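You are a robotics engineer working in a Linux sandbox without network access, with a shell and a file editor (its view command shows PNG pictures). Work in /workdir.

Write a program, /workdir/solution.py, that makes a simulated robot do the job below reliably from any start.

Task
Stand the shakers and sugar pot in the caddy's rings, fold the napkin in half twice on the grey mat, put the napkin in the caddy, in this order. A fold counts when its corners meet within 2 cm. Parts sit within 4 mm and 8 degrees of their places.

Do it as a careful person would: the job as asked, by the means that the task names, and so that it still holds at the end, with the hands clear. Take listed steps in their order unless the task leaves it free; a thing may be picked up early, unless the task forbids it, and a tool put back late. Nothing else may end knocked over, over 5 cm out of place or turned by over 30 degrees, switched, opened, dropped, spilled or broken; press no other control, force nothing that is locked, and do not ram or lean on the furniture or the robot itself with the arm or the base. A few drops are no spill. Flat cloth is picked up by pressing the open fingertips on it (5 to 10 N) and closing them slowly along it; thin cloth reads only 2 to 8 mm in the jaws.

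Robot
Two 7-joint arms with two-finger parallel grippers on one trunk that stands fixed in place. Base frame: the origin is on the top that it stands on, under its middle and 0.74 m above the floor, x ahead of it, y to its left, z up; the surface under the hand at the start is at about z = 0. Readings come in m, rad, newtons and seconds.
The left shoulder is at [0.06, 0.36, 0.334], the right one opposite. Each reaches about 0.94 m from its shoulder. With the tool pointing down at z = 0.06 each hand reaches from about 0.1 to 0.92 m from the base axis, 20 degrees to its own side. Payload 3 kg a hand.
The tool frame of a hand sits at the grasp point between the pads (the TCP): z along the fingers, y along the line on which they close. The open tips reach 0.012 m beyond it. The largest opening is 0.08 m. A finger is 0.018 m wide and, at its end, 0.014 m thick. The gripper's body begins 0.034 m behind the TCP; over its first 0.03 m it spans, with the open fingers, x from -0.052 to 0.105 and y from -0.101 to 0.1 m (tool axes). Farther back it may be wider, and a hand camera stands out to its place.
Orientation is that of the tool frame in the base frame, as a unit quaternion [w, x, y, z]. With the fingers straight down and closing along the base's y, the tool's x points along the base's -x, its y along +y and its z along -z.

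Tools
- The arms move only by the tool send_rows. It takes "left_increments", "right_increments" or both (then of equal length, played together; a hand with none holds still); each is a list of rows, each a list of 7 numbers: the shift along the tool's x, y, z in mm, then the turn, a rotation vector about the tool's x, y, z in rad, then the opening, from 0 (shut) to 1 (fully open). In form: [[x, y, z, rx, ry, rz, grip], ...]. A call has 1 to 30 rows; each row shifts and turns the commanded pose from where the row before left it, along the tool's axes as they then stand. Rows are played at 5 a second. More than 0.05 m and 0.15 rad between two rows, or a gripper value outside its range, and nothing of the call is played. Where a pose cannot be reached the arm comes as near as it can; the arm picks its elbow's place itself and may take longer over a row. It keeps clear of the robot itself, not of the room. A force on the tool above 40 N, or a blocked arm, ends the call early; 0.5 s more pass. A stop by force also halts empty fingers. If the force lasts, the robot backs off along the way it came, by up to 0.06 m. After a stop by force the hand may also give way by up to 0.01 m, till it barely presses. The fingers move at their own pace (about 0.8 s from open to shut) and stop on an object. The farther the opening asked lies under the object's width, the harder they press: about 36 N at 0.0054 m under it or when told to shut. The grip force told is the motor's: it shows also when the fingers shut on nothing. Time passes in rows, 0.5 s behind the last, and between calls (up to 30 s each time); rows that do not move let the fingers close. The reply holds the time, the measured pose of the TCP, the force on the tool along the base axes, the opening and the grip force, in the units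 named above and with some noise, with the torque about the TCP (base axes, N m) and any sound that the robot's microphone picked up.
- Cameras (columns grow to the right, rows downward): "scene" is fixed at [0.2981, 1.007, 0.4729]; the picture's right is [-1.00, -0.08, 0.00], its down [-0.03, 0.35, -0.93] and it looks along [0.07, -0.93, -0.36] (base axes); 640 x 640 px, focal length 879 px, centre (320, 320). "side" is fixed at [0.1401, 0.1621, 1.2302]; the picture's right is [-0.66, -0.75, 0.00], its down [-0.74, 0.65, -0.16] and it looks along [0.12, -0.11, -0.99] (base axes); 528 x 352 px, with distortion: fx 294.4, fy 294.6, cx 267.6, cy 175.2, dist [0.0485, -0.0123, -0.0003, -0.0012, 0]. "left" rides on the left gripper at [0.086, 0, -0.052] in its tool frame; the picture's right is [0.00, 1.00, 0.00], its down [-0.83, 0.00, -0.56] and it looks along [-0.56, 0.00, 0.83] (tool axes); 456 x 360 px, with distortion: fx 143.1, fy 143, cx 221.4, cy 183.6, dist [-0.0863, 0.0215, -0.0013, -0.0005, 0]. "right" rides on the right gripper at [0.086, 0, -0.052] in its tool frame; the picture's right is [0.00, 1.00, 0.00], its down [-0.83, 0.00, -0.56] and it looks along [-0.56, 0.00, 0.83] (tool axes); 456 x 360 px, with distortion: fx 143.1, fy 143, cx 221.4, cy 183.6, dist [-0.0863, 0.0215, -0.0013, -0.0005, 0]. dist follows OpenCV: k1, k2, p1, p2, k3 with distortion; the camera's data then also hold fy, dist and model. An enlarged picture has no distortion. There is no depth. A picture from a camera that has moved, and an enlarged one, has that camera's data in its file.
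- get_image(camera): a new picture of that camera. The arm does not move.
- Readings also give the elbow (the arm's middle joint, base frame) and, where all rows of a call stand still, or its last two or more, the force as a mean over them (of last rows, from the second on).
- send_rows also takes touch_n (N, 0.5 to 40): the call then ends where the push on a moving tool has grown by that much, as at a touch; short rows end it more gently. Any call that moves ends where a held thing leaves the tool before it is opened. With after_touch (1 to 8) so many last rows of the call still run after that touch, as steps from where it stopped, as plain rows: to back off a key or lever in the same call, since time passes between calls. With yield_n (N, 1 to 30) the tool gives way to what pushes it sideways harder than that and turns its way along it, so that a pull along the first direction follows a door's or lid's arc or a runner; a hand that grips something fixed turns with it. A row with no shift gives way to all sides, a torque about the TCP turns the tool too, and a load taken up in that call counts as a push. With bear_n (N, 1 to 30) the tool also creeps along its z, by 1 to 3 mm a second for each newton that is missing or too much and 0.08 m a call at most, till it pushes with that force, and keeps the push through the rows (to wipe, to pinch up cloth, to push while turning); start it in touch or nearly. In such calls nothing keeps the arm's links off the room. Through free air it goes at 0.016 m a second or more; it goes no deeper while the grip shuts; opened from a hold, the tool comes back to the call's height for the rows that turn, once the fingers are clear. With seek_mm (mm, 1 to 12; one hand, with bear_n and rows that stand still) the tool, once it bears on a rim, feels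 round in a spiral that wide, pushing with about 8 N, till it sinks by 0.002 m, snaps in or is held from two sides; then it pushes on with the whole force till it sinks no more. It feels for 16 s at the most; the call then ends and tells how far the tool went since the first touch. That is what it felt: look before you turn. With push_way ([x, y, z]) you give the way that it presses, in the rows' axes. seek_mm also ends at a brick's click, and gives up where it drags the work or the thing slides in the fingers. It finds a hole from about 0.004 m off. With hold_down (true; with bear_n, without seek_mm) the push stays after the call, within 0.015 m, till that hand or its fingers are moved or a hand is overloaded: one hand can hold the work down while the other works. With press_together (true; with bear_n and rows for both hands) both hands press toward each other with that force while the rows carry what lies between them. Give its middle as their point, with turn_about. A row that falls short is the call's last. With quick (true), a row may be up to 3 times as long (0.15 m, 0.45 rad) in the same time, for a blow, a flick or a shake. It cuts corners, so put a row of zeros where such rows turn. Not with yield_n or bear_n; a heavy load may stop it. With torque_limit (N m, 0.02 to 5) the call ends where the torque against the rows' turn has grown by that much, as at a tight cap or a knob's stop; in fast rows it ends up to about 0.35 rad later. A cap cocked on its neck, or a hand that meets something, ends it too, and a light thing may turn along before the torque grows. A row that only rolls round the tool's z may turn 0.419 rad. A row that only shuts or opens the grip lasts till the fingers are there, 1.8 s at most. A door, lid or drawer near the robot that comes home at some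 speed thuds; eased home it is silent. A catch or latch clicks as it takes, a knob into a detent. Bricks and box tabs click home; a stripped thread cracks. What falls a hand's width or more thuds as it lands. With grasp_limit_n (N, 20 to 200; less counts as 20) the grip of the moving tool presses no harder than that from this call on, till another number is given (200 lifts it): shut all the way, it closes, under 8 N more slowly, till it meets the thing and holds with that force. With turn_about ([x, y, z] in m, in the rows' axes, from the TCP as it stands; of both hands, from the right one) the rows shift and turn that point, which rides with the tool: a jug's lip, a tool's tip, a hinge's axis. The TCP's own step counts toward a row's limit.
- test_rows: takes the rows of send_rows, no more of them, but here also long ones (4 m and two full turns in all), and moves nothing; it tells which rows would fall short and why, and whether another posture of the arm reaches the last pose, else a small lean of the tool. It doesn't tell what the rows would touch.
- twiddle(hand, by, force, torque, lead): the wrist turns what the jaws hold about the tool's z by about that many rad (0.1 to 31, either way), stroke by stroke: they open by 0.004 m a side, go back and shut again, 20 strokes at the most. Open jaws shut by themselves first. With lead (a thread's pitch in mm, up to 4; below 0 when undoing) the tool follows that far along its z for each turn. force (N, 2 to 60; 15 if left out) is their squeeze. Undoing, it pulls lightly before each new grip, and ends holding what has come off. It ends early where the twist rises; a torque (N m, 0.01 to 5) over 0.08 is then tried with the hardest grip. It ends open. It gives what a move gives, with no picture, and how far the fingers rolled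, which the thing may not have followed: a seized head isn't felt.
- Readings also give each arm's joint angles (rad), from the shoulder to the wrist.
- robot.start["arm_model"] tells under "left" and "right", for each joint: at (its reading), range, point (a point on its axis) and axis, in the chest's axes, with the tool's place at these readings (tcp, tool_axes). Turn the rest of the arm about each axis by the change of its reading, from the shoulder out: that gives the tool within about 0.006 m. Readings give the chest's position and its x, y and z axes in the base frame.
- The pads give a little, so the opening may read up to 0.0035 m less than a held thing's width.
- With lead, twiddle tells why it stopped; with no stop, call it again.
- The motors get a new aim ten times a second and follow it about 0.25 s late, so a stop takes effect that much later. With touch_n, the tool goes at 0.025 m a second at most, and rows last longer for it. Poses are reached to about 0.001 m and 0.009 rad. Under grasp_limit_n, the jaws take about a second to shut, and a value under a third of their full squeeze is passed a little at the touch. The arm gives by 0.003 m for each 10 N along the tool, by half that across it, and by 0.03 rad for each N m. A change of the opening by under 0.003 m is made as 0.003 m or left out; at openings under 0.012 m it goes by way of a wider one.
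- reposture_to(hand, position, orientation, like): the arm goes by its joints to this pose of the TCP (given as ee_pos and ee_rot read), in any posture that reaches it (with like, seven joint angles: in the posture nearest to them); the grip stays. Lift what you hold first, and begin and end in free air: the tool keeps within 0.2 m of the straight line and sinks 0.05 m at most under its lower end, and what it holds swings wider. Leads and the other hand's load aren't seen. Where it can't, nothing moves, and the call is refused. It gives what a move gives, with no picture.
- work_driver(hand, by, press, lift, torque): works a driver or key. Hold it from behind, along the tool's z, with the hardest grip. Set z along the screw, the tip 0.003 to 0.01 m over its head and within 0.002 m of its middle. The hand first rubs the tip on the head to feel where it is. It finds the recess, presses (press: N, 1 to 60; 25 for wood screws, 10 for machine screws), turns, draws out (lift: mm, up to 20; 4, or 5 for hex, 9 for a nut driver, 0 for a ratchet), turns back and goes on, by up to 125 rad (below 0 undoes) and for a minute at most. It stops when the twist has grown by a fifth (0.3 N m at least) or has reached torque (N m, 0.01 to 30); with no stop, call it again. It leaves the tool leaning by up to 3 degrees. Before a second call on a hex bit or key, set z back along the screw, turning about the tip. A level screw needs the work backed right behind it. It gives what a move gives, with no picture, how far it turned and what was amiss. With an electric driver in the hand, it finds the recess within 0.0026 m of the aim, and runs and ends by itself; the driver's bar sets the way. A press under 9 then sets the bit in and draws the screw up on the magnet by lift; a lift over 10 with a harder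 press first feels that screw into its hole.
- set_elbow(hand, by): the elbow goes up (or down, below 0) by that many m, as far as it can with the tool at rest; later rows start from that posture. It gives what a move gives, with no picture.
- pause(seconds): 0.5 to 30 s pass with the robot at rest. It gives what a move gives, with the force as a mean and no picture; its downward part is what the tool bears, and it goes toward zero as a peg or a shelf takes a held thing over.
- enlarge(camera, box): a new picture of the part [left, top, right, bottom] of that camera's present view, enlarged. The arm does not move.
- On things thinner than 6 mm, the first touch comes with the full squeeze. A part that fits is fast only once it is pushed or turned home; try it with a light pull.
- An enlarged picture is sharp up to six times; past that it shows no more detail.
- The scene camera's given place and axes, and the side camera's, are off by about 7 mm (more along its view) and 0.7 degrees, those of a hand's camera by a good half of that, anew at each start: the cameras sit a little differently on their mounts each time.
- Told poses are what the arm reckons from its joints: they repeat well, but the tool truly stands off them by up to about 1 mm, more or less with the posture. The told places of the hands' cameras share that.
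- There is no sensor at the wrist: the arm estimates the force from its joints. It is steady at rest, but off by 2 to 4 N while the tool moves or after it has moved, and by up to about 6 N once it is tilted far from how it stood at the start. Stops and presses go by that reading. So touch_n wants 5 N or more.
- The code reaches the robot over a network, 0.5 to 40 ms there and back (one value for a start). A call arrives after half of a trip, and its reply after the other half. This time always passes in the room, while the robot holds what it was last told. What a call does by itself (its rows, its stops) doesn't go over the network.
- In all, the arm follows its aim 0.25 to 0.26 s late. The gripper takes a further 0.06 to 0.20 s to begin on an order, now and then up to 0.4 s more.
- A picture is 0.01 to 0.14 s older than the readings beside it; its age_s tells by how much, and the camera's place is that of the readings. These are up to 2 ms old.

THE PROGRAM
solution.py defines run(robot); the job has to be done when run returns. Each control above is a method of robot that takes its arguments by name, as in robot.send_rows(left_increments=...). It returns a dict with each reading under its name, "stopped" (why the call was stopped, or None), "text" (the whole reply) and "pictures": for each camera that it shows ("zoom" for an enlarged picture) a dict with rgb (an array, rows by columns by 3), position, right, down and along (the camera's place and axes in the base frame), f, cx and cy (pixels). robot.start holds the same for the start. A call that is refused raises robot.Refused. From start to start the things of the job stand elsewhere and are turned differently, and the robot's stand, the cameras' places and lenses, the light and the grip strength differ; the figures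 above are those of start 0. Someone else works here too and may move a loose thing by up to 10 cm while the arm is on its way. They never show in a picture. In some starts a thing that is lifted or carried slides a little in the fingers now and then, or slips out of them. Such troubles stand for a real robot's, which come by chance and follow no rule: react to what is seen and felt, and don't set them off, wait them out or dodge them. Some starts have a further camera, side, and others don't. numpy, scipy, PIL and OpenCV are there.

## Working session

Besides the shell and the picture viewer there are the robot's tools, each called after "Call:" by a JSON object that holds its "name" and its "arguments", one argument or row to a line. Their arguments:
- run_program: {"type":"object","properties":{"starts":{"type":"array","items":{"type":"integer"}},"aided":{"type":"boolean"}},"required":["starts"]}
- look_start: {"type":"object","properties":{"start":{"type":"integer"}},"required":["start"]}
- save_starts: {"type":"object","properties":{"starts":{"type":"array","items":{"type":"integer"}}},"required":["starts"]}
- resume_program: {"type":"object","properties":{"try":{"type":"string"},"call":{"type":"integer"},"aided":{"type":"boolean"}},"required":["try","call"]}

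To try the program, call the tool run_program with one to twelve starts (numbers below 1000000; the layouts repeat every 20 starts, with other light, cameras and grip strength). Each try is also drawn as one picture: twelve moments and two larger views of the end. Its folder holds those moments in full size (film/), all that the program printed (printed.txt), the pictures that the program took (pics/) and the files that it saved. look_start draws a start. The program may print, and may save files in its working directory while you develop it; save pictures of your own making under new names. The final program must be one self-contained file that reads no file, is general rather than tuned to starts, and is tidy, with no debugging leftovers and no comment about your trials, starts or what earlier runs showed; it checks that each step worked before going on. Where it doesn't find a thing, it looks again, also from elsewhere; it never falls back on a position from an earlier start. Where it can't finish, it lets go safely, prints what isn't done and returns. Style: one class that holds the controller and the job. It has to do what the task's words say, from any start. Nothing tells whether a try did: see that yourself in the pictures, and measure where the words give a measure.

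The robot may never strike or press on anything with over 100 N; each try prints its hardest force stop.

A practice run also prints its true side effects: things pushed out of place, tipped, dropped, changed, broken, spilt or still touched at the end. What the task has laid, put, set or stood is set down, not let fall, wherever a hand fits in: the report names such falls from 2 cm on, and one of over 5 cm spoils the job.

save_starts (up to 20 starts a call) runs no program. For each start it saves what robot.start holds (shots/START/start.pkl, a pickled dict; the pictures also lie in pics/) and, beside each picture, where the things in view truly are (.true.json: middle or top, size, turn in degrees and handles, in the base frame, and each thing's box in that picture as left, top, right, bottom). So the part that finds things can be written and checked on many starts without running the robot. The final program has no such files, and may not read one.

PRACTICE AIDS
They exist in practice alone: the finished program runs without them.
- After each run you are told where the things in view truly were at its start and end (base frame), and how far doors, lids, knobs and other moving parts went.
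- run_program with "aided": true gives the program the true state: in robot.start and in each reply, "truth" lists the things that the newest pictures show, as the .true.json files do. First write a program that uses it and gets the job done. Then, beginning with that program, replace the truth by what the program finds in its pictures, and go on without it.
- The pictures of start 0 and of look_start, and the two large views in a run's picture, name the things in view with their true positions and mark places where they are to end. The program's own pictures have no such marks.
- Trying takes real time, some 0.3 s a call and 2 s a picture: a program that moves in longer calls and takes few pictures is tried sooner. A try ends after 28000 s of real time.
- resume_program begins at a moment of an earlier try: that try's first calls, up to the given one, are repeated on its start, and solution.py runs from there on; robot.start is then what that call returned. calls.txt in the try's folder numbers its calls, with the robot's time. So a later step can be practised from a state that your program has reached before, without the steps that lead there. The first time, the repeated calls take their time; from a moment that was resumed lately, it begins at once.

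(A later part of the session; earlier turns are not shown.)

View /workdir/v/m.png

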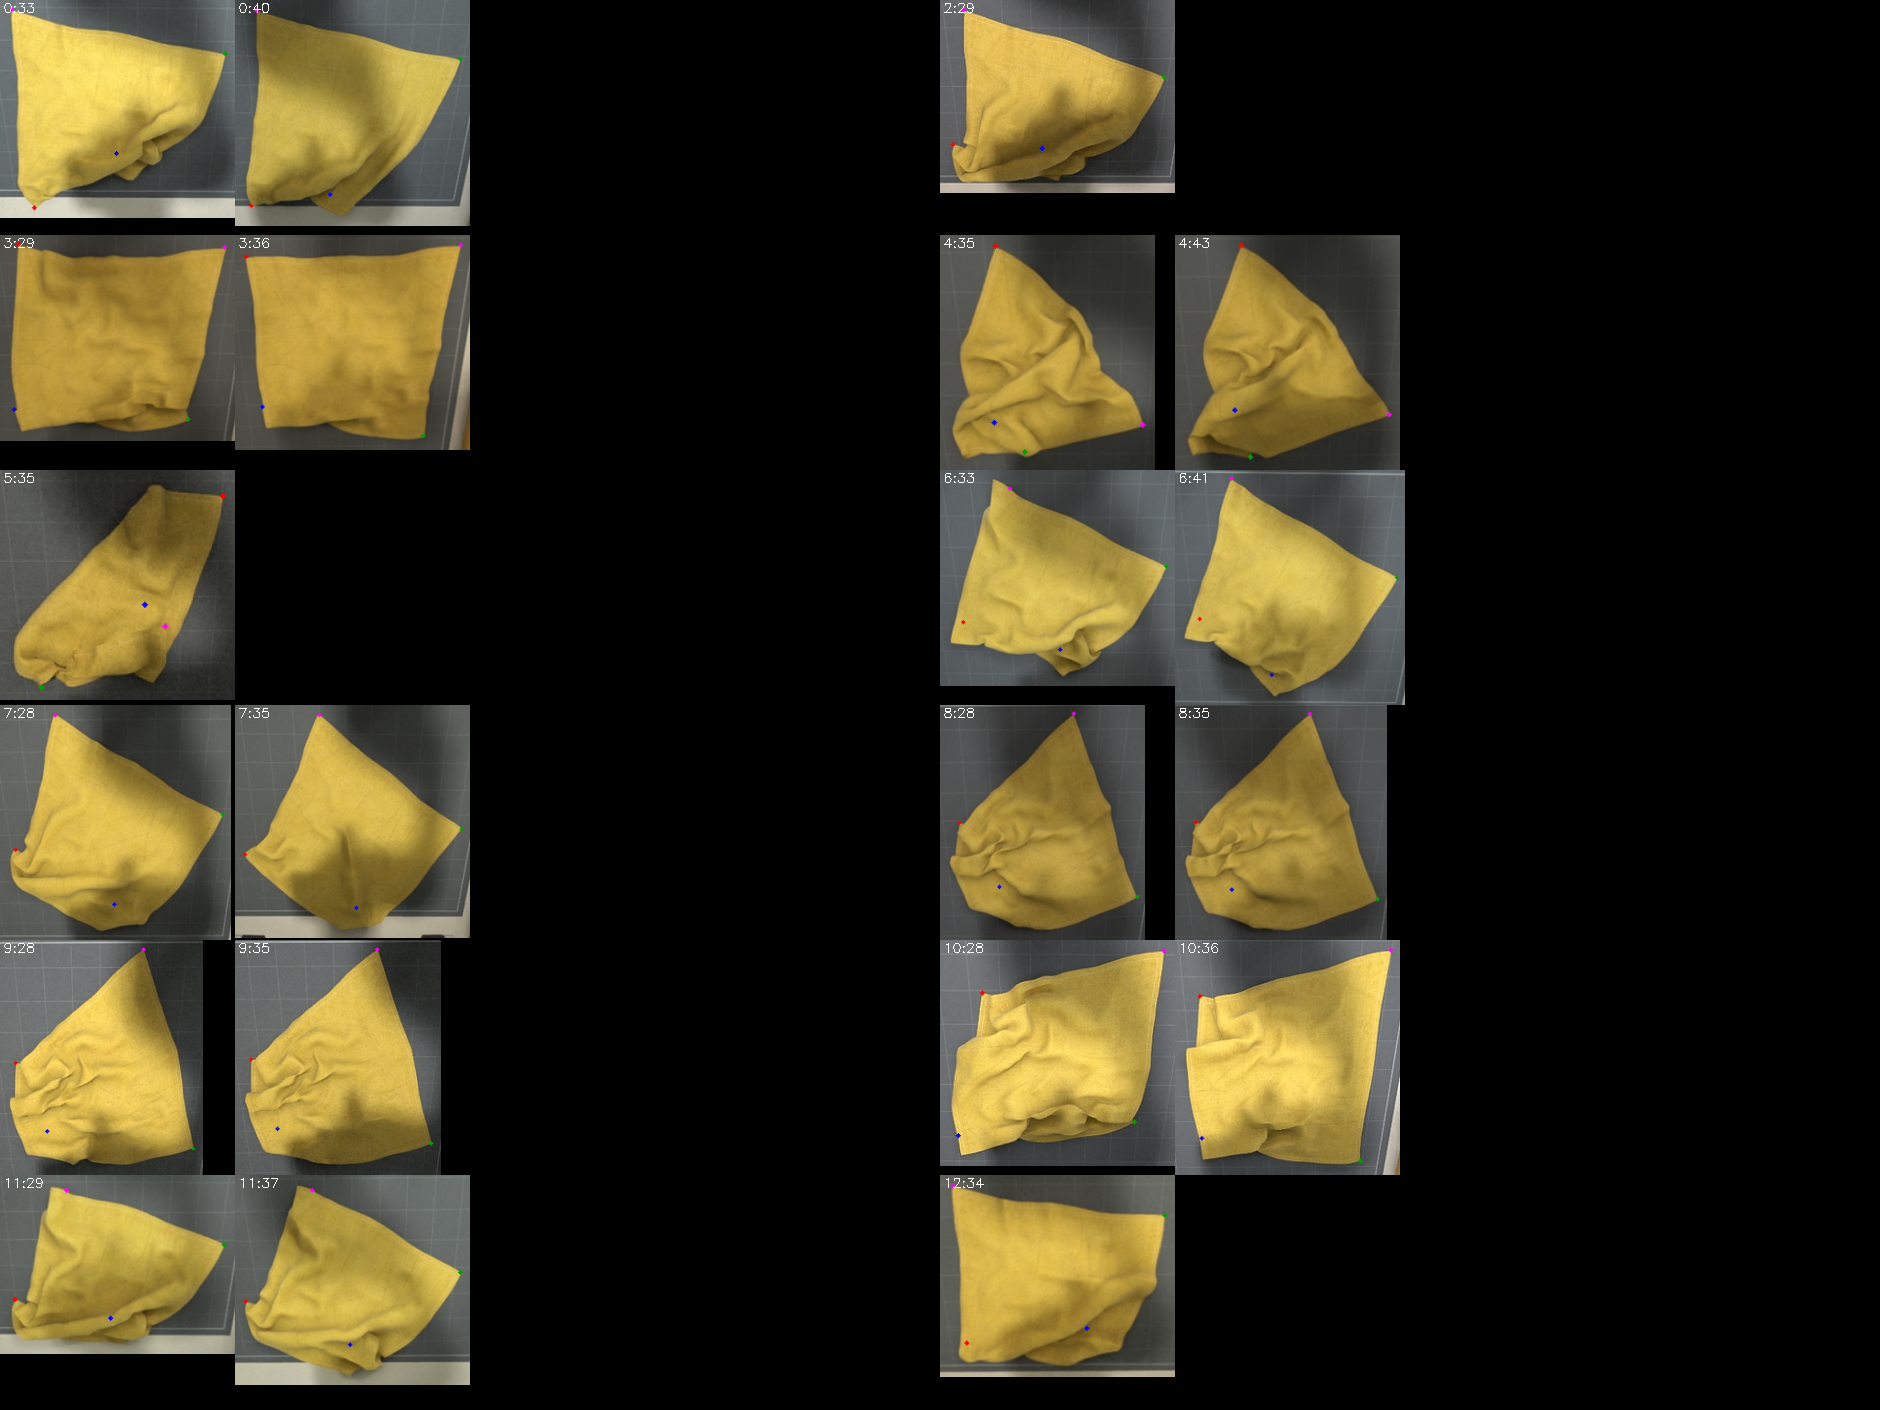

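```bash
cd /workdir && ls && cat mk.sh && wc -l src/*.py dev.py e.py
```

```text
base.py
dev.py
e.py
f1.py
f2.py
f3.py
k4.py
k5.py
kin.py
kl.sh
ks.py
lg.sh
lib.py
mk.sh
mont.py
mounts018.pkl
nv.py
nv2.py
ortho.py
pics
pk.py
pv.py
runs
rv.py
s1.py
s2.py
s3.py
shots
solution.py
src
st.py
start0
sv.py
t.py
t_cal.py
v
cd /workdir; cat src/[0-8]*.py dev.py e.py > solution.py; python3 -c "import ast;ast.parse(open('solution.py').read())"; python3 -m pyflakes solution.py 2>/dev/null | grep -v "imported but\|redefinition" | head
   11 src/00_head.py
   38 src/05_const.py
   70 src/10_geom.py
  122 src/20_pics.py
  184 src/30_things.py
  157 src/40_napkin.py
   43 src/45_hand.py
  183 src/60_ctrl.py
  250 src/70_stand.py
  429 src/80_napkin.py
   79 dev.py
   32 e.py
 1598 total
```

```bash
cd /workdir && cat src/00_head.py src/05_const.py src/10_geom.py src/45_hand.py src/60_ctrl.py
```

```text
"""Set the caddy: shakers and sugar pot into their rings, then the napkin, folded twice, into the tray."""
from collections import namedtuple

import cv2
import numpy as np
from scipy import ndimage
from scipy.optimize import least_squares, minimize
from scipy.spatial.transform import Rotation

HANDS = ("left", "right")
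UP = np.array([0.0, 0.0, 1.0])
OTHER = {"left": "right", "right": "left"}
FULL_OPENING, CLEAR_HEIGHT, STEEP = 0.08, 0.15, 0.9
WRIST_MIDDLE, WRIST_RANGE = {"left": -0.785, "right": 0.785}, 2.7
SURVEY_POSES = (("right", (0.27, 0.24), (0.09, -0.28)), ("right", (0.27, 0.24), (0.05, -0.08)),
                ("left", (0.27, 0.24), (0.15, 0.23)), ("right", (0.3, -0.15), (0.12, -0.15)),
                ("left", (0.45, 0.2), (0.0, 0.12)), ("right", (0.4, -0.15), (0.03, 0.15)))

# The caddy's shape in its own frame: origin in the tray's middle, rings toward -x.
TRAY_HALF, TRAY_WALL, CADDY_FLOOR, CADDY_TOP = 0.1155, 0.004, 0.005, 0.026
RING_WALL = 0.0027
RINGS = (("shaker", (-0.147, -0.0777), 0.019), ("sugar pot", (-0.147, 0.0), 0.026),
         ("shaker", (-0.147, 0.0777), 0.019))

# Outline (radius, height) of each thing, rims seen from the side, and its coloured band.
THINGS = {
    "shaker": {"radius": 0.017, "hold": 0.049, "band": (0.036, 0.046), "rims": ((0.0158, 0.0555),),
               "outline": ((0.0165, 0.0), (0.017, 0.05), (0.0158, 0.0655), (0.012, 0.07), (0.007, 0.073))},
    "sugar pot": {"radius": 0.024, "hold": 0.046, "band": (0.016, 0.034), "rims": ((0.022, 0.049), (0.022, 0.053)),
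                  "outline": ((0.0235, 0.0), (0.024, 0.045), (0.022, 0.053))},
}
THING_TOP = 0.073
ANY_YAW = (None, *np.arange(24) * np.pi / 12)
Thing = namedtuple("Thing", "kind place yaw floor")
Corner = namedtuple("Corner", "point inward merit index")
NAPKIN = 0.335
# A grip: where the inner fingertip stands, the level direction from the outer tip to it, the direction along the edge
# away from the corner, how far that place is from the edge (flap) and from the corner (margin), and the tips' gap.
Grip = namedtuple("Grip", "place inward along rotation flap margin gap")
MARGIN, FLAP, RUN_UP, STROKE = 0.02, 0.035, 0.021, 0.074
# Two layers are pinched deeper, and farther from their open corner. Four are pinched with both tips on the cloth.
DOUBLE_FLAP, DOUBLE_MARGINS = 0.034, (0.012, 0.031)
STACK_FLAP, STACK_MARGINS, STACK_GAP = 0.1, (0.024, 0.032), 0.06
# The tool's height with its fingertips on the bare mat, and how much lower it aims to press them on with some 7 N.
TIP_HEIGHT, PRESS, TIP_THICKNESS = 0.012, 0.002, 0.014
# A layer of the cloth, lying loose and under a fingertip.
LAYER, SQUASHED = 0.002, 0.0008
# The arc on which a held edge comes down: how far short of its place, and how high.
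ARC = ((0.07, 0.112), (0.044, 0.082), (0.02, 0.047), (0.006, 0.022), (0.001, 0.012))


# ---------------------------------------------------------------- geometry

def unit(v):
    v = np.asarray(v, float)
    return v / (np.linalg.norm(v, axis=-1, keepdims=True) + 1e-12)


def length(v):
    return float(np.linalg.norm(v))


def heading(v):
    return float(np.arctan2(v[1], v[0]))


def direction(angle):
    return np.stack([np.cos(angle), np.sin(angle)], -1)


def left_of(v):
    return np.array([-v[1], v[0]])


def wrap(angle):
    return (angle + np.pi) % (2 * np.pi) - np.pi


def at(xy, z):
    """Points of the plane, put at a height."""
    xy = np.asarray(xy, float)[..., :2]
    return np.concatenate([xy, np.broadcast_to(z, xy.shape[:-1])[..., None]], -1)


def pointing_down(yaw=0.0, pitch=0.0):
    """Tool orientation; its back faces yaw (the camera the other way) and the wrist leans back by pitch."""
    return Rotation.from_euler("ZY", [yaw, pitch]) * Rotation.from_matrix(np.diag([-1.0, 1.0, -1.0]))


def leaning(rot, angle, toward):
    """The same tool orientation with the wrist leant toward a level direction."""
    return Rotation.from_rotvec(angle * at(left_of(unit(toward)), 0.0)) * rot


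def in_frame(frame, local):
    """Base-frame place of points given in a level frame (x, y, angle)."""
    along = direction(frame[2])
    local = np.asarray(local, float)
    return frame[:2] + local[..., :1] * along + local[..., 1:] * left_of(along)


def turned(v, angle):
    return in_frame(np.array([0.0, 0.0, angle]), v)


def rectangle(box):
    """Corners, anticlockwise, of (x, y, angle, length, width)."""
    along = direction(box[2])
    signs = np.array([[-1, -1], [1, -1], [1, 1], [-1, 1]]) / 2
    return np.array(box[:2]) + signs[:, :1] * box[3] * along + signs[:, 1:] * box[4] * left_of(along)


def bounding_box(points):
    """Smallest (x, y, angle, length, width) round some points, with the angle nearest to the base's x."""
    centre, size, angle = cv2.minAreaRect(np.float32(points) * 1000)
    quarters = round(angle / 90)
    size = size[::-1] if quarters % 2 else size
    return np.array([centre[0] / 1000, centre[1] / 1000, np.radians(angle - 90 * quarters),
                     size[0] / 1000, size[1] / 1000])


# ---------------------------------------------------------------- the hand's room

def hand_points(opening):
    """Points on the fingers, body, camera and wrist, in the tool frame."""
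    def block(xs, ys, zs):
        return np.stack(np.meshgrid(xs, ys, zs), -1).reshape(-1, 3)

    across = np.linspace(-0.101, 0.101, 15)
    parts = [block((-0.009, 0.009), np.outer((-1, 1), (opening / 2, opening / 2 + thick)).ravel(), z)
             for z, thick in ((0.012, 0.014), (-0.011, 0.02), (-0.034, 0.028))]
    parts += [block((-0.02, 0.0, 0.02), across, -0.034), block((-0.032, 0.032), across, (-0.05, -0.08, -0.11)),
              block(-0.052, (-0.02, 0.02), (-0.05, -0.085)),
              block((0.05, 0.07, 0.088, 0.105), (-0.015, 0.015), (-0.047, -0.066))]
    parts += [circle(np.zeros(2), 0.05, z, 10)[0] for z in (-0.12, -0.17, -0.22, -0.27)]
    return np.concatenate(parts)


def clearance(points, posts, fence):
    """Least distance of some points from upright posts (x, y, radius, bottom, top) and from the plane x = fence."""
    posts = np.asarray(posts, float)[:, None]
    beside = np.linalg.norm(points[:, :2] - posts[..., :2], axis=2) - posts[..., 2]
    above = np.maximum(points[:, 2] - posts[..., 4], posts[..., 3] - points[:, 2])
    return min(np.maximum(beside, above).min(), fence - points[:, 0].max())


def swept(points, poses):
    """Where points of the tool frame pass on the way through poses (position, rotation)."""
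    passed = []
    for (a, first), (b, second) in zip(poses, poses[1:]):
        swing = (first.inv() * second).as_rotvec()
        for part in np.linspace(0, 1, 2 + int(length(b - a) / 0.015 + length(swing) / 0.15)):
            passed.append(a + part * (b - a) + (first * Rotation.from_rotvec(part * swing)).apply(points))
    return np.concatenate(passed)


def backed_off(position, rotation, distance=0.1):
    return position - rotation.apply(distance * UP)


def yaw_of(rotation):
    return heading(rotation.apply([-1.0, 0.0, 0.0]))


class CaddyJob:
    """The controller of the two arms and their cameras, and the steps of the job."""

    def __init__(self, robot):
        self.robot = robot
        self.reading = start = robot.start
        self.opening = {hand: FULL_OPENING for hand in HANDS}
        self.shoulder = {hand: np.add(start["arm_model"][hand]["point"][0], start["chest position"]) for hand in HANDS}
        self.lens = {hand: (start["pictures"][hand], *self.pose(hand)) for hand in HANDS}
        self.mount = {hand: np.zeros(6) for hand in HANDS}
        self.mat = self.caddy = self.napkin = None
        self.loose, self.held = [], []
        self.filled = set()
        self.folds = 0
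        self.tried, self.stretched = [], False

    # ------------------------------------------------------------ moving

    def position(self, hand):
        return np.array(self.reading[hand + "_ee_pos"])

    def rotation(self, hand):
        return Rotation.from_quat(np.roll(self.reading[hand + "_ee_rot"], -1))

    def width(self, hand):
        return self.reading[hand + "_grip_width"]

    def bearing(self, hand, place):
        """The direction in which a place lies from the hand's shoulder."""
        return heading(place[:2] - self.shoulder[hand][:2])

    def wrist_turn(self, hand, place, yaw):
        """How far the wrist is turned from the middle of its range with the hand's back facing yaw."""
        return wrap(yaw - self.bearing(hand, place) - WRIST_MIDDLE[hand])

    def reaches(self, hand, position, rotation):
        """A quick estimate of whether the arm can take a pose."""
        wrist = backed_off(position, rotation, 0.207) - self.shoulder[hand]
        turn = self.wrist_turn(hand, position, yaw_of(rotation))
        apart = length((position - self.shoulder[OTHER[hand]])[:2])
        return length(wrist) < 0.79 and length(wrist[:2]) > 0.33 and abs(turn) < WRIST_RANGE and apart > 0.26

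    def rows_for(self, paths, step, turn):
        """Rows that take hands together through waypoints (position, rotation, opening), and where each row ends.

        None keeps a part of a waypoint as it was.
        """
        now = {hand: (*self.pose(hand), self.opening[hand]) for hand in paths}
        rows, places = ({hand: [] for hand in paths} for _ in range(2))
        for leg in zip(*paths.values()):
            goal = {hand: [old if new is None else new for old, new in zip(now[hand], (*point, None, None))]
                    for hand, point in zip(paths, leg)}
            shift = {hand: goal[hand][0] - now[hand][0] for hand in paths}
            swing = {hand: (now[hand][1].inv() * goal[hand][1]).as_rotvec() for hand in paths}
            count = int(np.ceil(max(max(length(shift[hand]) / step, length(swing[hand]) / turn, 1) for hand in paths)))
            for hand in paths:
                for k, opening in enumerate(np.linspace(now[hand][2], goal[hand][2], count + 1)[1:]):
                    rotation = now[hand][1] * Rotation.from_rotvec(swing[hand] * k / count)
                    rows[hand].append([*rotation.inv().apply(shift[hand]) * 1000 / count, *swing[hand] / count,
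                                       np.clip(opening / FULL_OPENING, 0, 1)])
                    places[hand].append(now[hand][0] + shift[hand] * (k + 1) / count)
            now = goal
        return {hand: np.array(rows[hand]) for hand in paths}, places

    def move(self, paths, step=0.045, turn=0.14, **options):
        """Play waypoints. Returns whether an asked-for touch ended the move; any other stop is an error."""
        rows, places = self.rows_for(paths, step, turn)
        for first in range(0, len(next(iter(rows.values()))), 30):
            part = {hand: rows[hand][first:first + 30] for hand in paths}
            self.reading = self.robot.send_rows(**{hand + "_increments": part[hand].tolist() for hand in paths},
                                                **options)
            self.opening.update({hand: part[hand][-1, 6] * FULL_OPENING for hand in paths})
            stopped = self.reading["stopped"]
            if stopped and ("as was asked" in stopped or "seek_mm" in options):
                return True
            if stopped:
                raise RuntimeError(stopped)
            if any(length(self.position(hand) - places[hand][first:first + 30][-1]) > 0.012 for hand in paths):
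                raise RuntimeError("an arm fell short of its aim")
        return False

    def route(self, hand, start, end, height):
        """Poses from one to another: up to a height, across with the wrist turning inside its range, and down."""
        shoulder = self.shoulder[hand]
        first, last = (at(position, max(position[2], height)) for position, _ in (start, end))
        yaws = [self.bearing(hand, position) + WRIST_MIDDLE[hand] + self.wrist_turn(hand, position, yaw_of(rotation))
                for position, rotation in (start, end)]
        leans = [Rotation.from_euler("z", -yaw) * rotation for yaw, (_, rotation) in zip(yaws, (start, end))]
        halfway = Rotation.from_euler("z", np.mean(yaws)) * Rotation.concatenate(leans).mean()
        middle = (first + last) / 2 - shoulder
        middle[:2] *= max(1.0, min(0.42, *(length((p - shoulder)[:2]) for p in (first, last))) / length(middle[:2]))
        return [(first, start[1]), (shoulder + middle, halfway), (last, end[1]), end]

    def pose(self, hand):
        return self.position(hand), self.rotation(hand)

    def travel(self, hand, position, rotation, opening=None, height=CLEAR_HEIGHT, step=0.045):
        up, across, *down = self.route(hand, self.pose(hand), (position, rotation), height)
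        self.move({hand: [up, (*across, opening), *down]}, step)

    def lower(self, hand, height, force=6):
        """Go straight down toward a height until the tool or its load touches; whether it did."""
        return self.move({hand: [(at(self.position(hand), height),)]}, touch_n=force)

    def feasible(self, paths):
        rows, _ = self.rows_for(paths, 0.2, 0.6)
        reply = self.robot.test_rows(**{hand + "_increments": rows[hand].tolist() for hand in paths})
        return "fall short" not in reply["text"]

    def set_opening(self, openings, **options):
        self.move({hand: [(None, None, opening)] * 3 for hand, opening in openings.items()}, **options)

    def attempt(self, step, *arguments, **options):
        """Run a step; whether it went through without trouble."""
        try:
            step(*arguments, **options)
        except (RuntimeError, self.robot.Refused) as trouble:
            print(f"Trouble: {trouble}")
            return False
        return True

    def settle_at(self, hand, position, rotation, opening):
        """Go to a pose in free air and see to it that the elbow stands upright there."""
        there = (length(self.position(hand) - position) < 0.02
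                 or self.attempt(self.travel, hand, position, rotation, opening))
        if not there or np.abs(self.reading[hand + "_joint angles"])[[2, 4]].max() > 0.3:
            turn = self.wrist_turn(hand, position, yaw_of(rotation)) + WRIST_MIDDLE[hand]
            mirror = -1.0 if hand == "left" else 1.0
            self.reading = self.robot.reposture_to(
                hand=hand, position=position.tolist(), orientation=np.roll(rotation.as_quat(), 1).tolist(),
                like=[mirror * self.bearing(hand, position), 0.0, 0.0, 2.4, 0.0, 0.9, -mirror * turn])

    def park(self, hand):
        """Take a hand out of the other's way."""
        outward = 0.6 if hand == "left" else -0.6
        self.settle_at(hand, at(self.shoulder[hand][:2] + 0.38 * direction(outward), 0.3), pointing_down(outward),
                       FULL_OPENING)

    # ------------------------------------------------------------ looking

    def look(self, hand, centre, half, top=0.0):
        """An enlarged view, by a hand's camera, of the box round a place on the table."""
        picture, position, rotation = self.lens[hand]
        points = np.array([at(centre[:2] + half * np.array([x, y]), z)
                           for x in (-1, 0, 1) for y in (-1, 0, 1) for z in (0.0, top)])
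        as_at_start = position + (rotation * self.rotation(hand).inv()).apply(points - self.position(hand))
        lens = make_view(picture)
        rays = np.clip((project(lens, as_at_start) - lens["centre"]) / lens["f"], -2, 2)
        square = (rays ** 2).sum(1, keepdims=True)
        pixels = lens["centre"] + lens["f"] * rays * (1 + picture["dist"][0] * square + picture["dist"][1] * square ** 2)
        size = np.array(picture["rgb"].shape[1::-1])
        low = np.clip(pixels.min(0), 0, size - 40)
        box = np.r_[low, np.clip(pixels.max(0), low + 40, size)]
        zoom = self.robot.enlarge(camera=hand, box=box.astype(int).tolist())["pictures"]["zoom"]
        return make_view(zoom, self.mount[hand])

    def look_from_above(self, hand, centre, half, shift=(0.05, 0.0), yaw=0.0, pitch=0.3, top=0.0):
        self.travel(hand, at(centre[:2] + np.array(shift), 0.33), pointing_down(yaw, pitch), FULL_OPENING)
        return self.look(hand, centre, half, top)

    def find_workplace(self):
        """Find the mat, and learn from its edges how the hands' cameras sit on their mounts."""
        self.park("left")
        for centre in ((0.4, -0.25), (0.4, -0.05), (0.4, -0.45), (0.35, 0.1)):
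            mat = find_mat(self.look_from_above("right", np.array(centre), 0.45))
            if mat is not None:
                break
        else:
            raise RuntimeError("the mat wasn't found")
        pictures = []
        for hand, shift, yaw, pitch in (("right", (0.1, -0.11), 0.0, 0.45), ("right", (0.1, 0.13), 0.0, 0.35),
                                        ("right", (0.05, 0.08), np.pi / 2, 0.45), ("left", (0.02, 0.23), 0.0, 0.3),
                                        ("left", (0.02, 0.13), -np.pi / 2, 0.3)):
            if hand == "left":
                self.park("right")
            view = self.look_from_above(hand, mat, mat[3:] / 2 + 0.05, shift, yaw, pitch)
            pictures.append((hand, view["picture"]))
        self.mat, self.mount, share = fit_mounts(pictures, mat)
        if share < 0.4:
            raise RuntimeError("the mat's edges weren't seen clearly")
        self.park("left")
```

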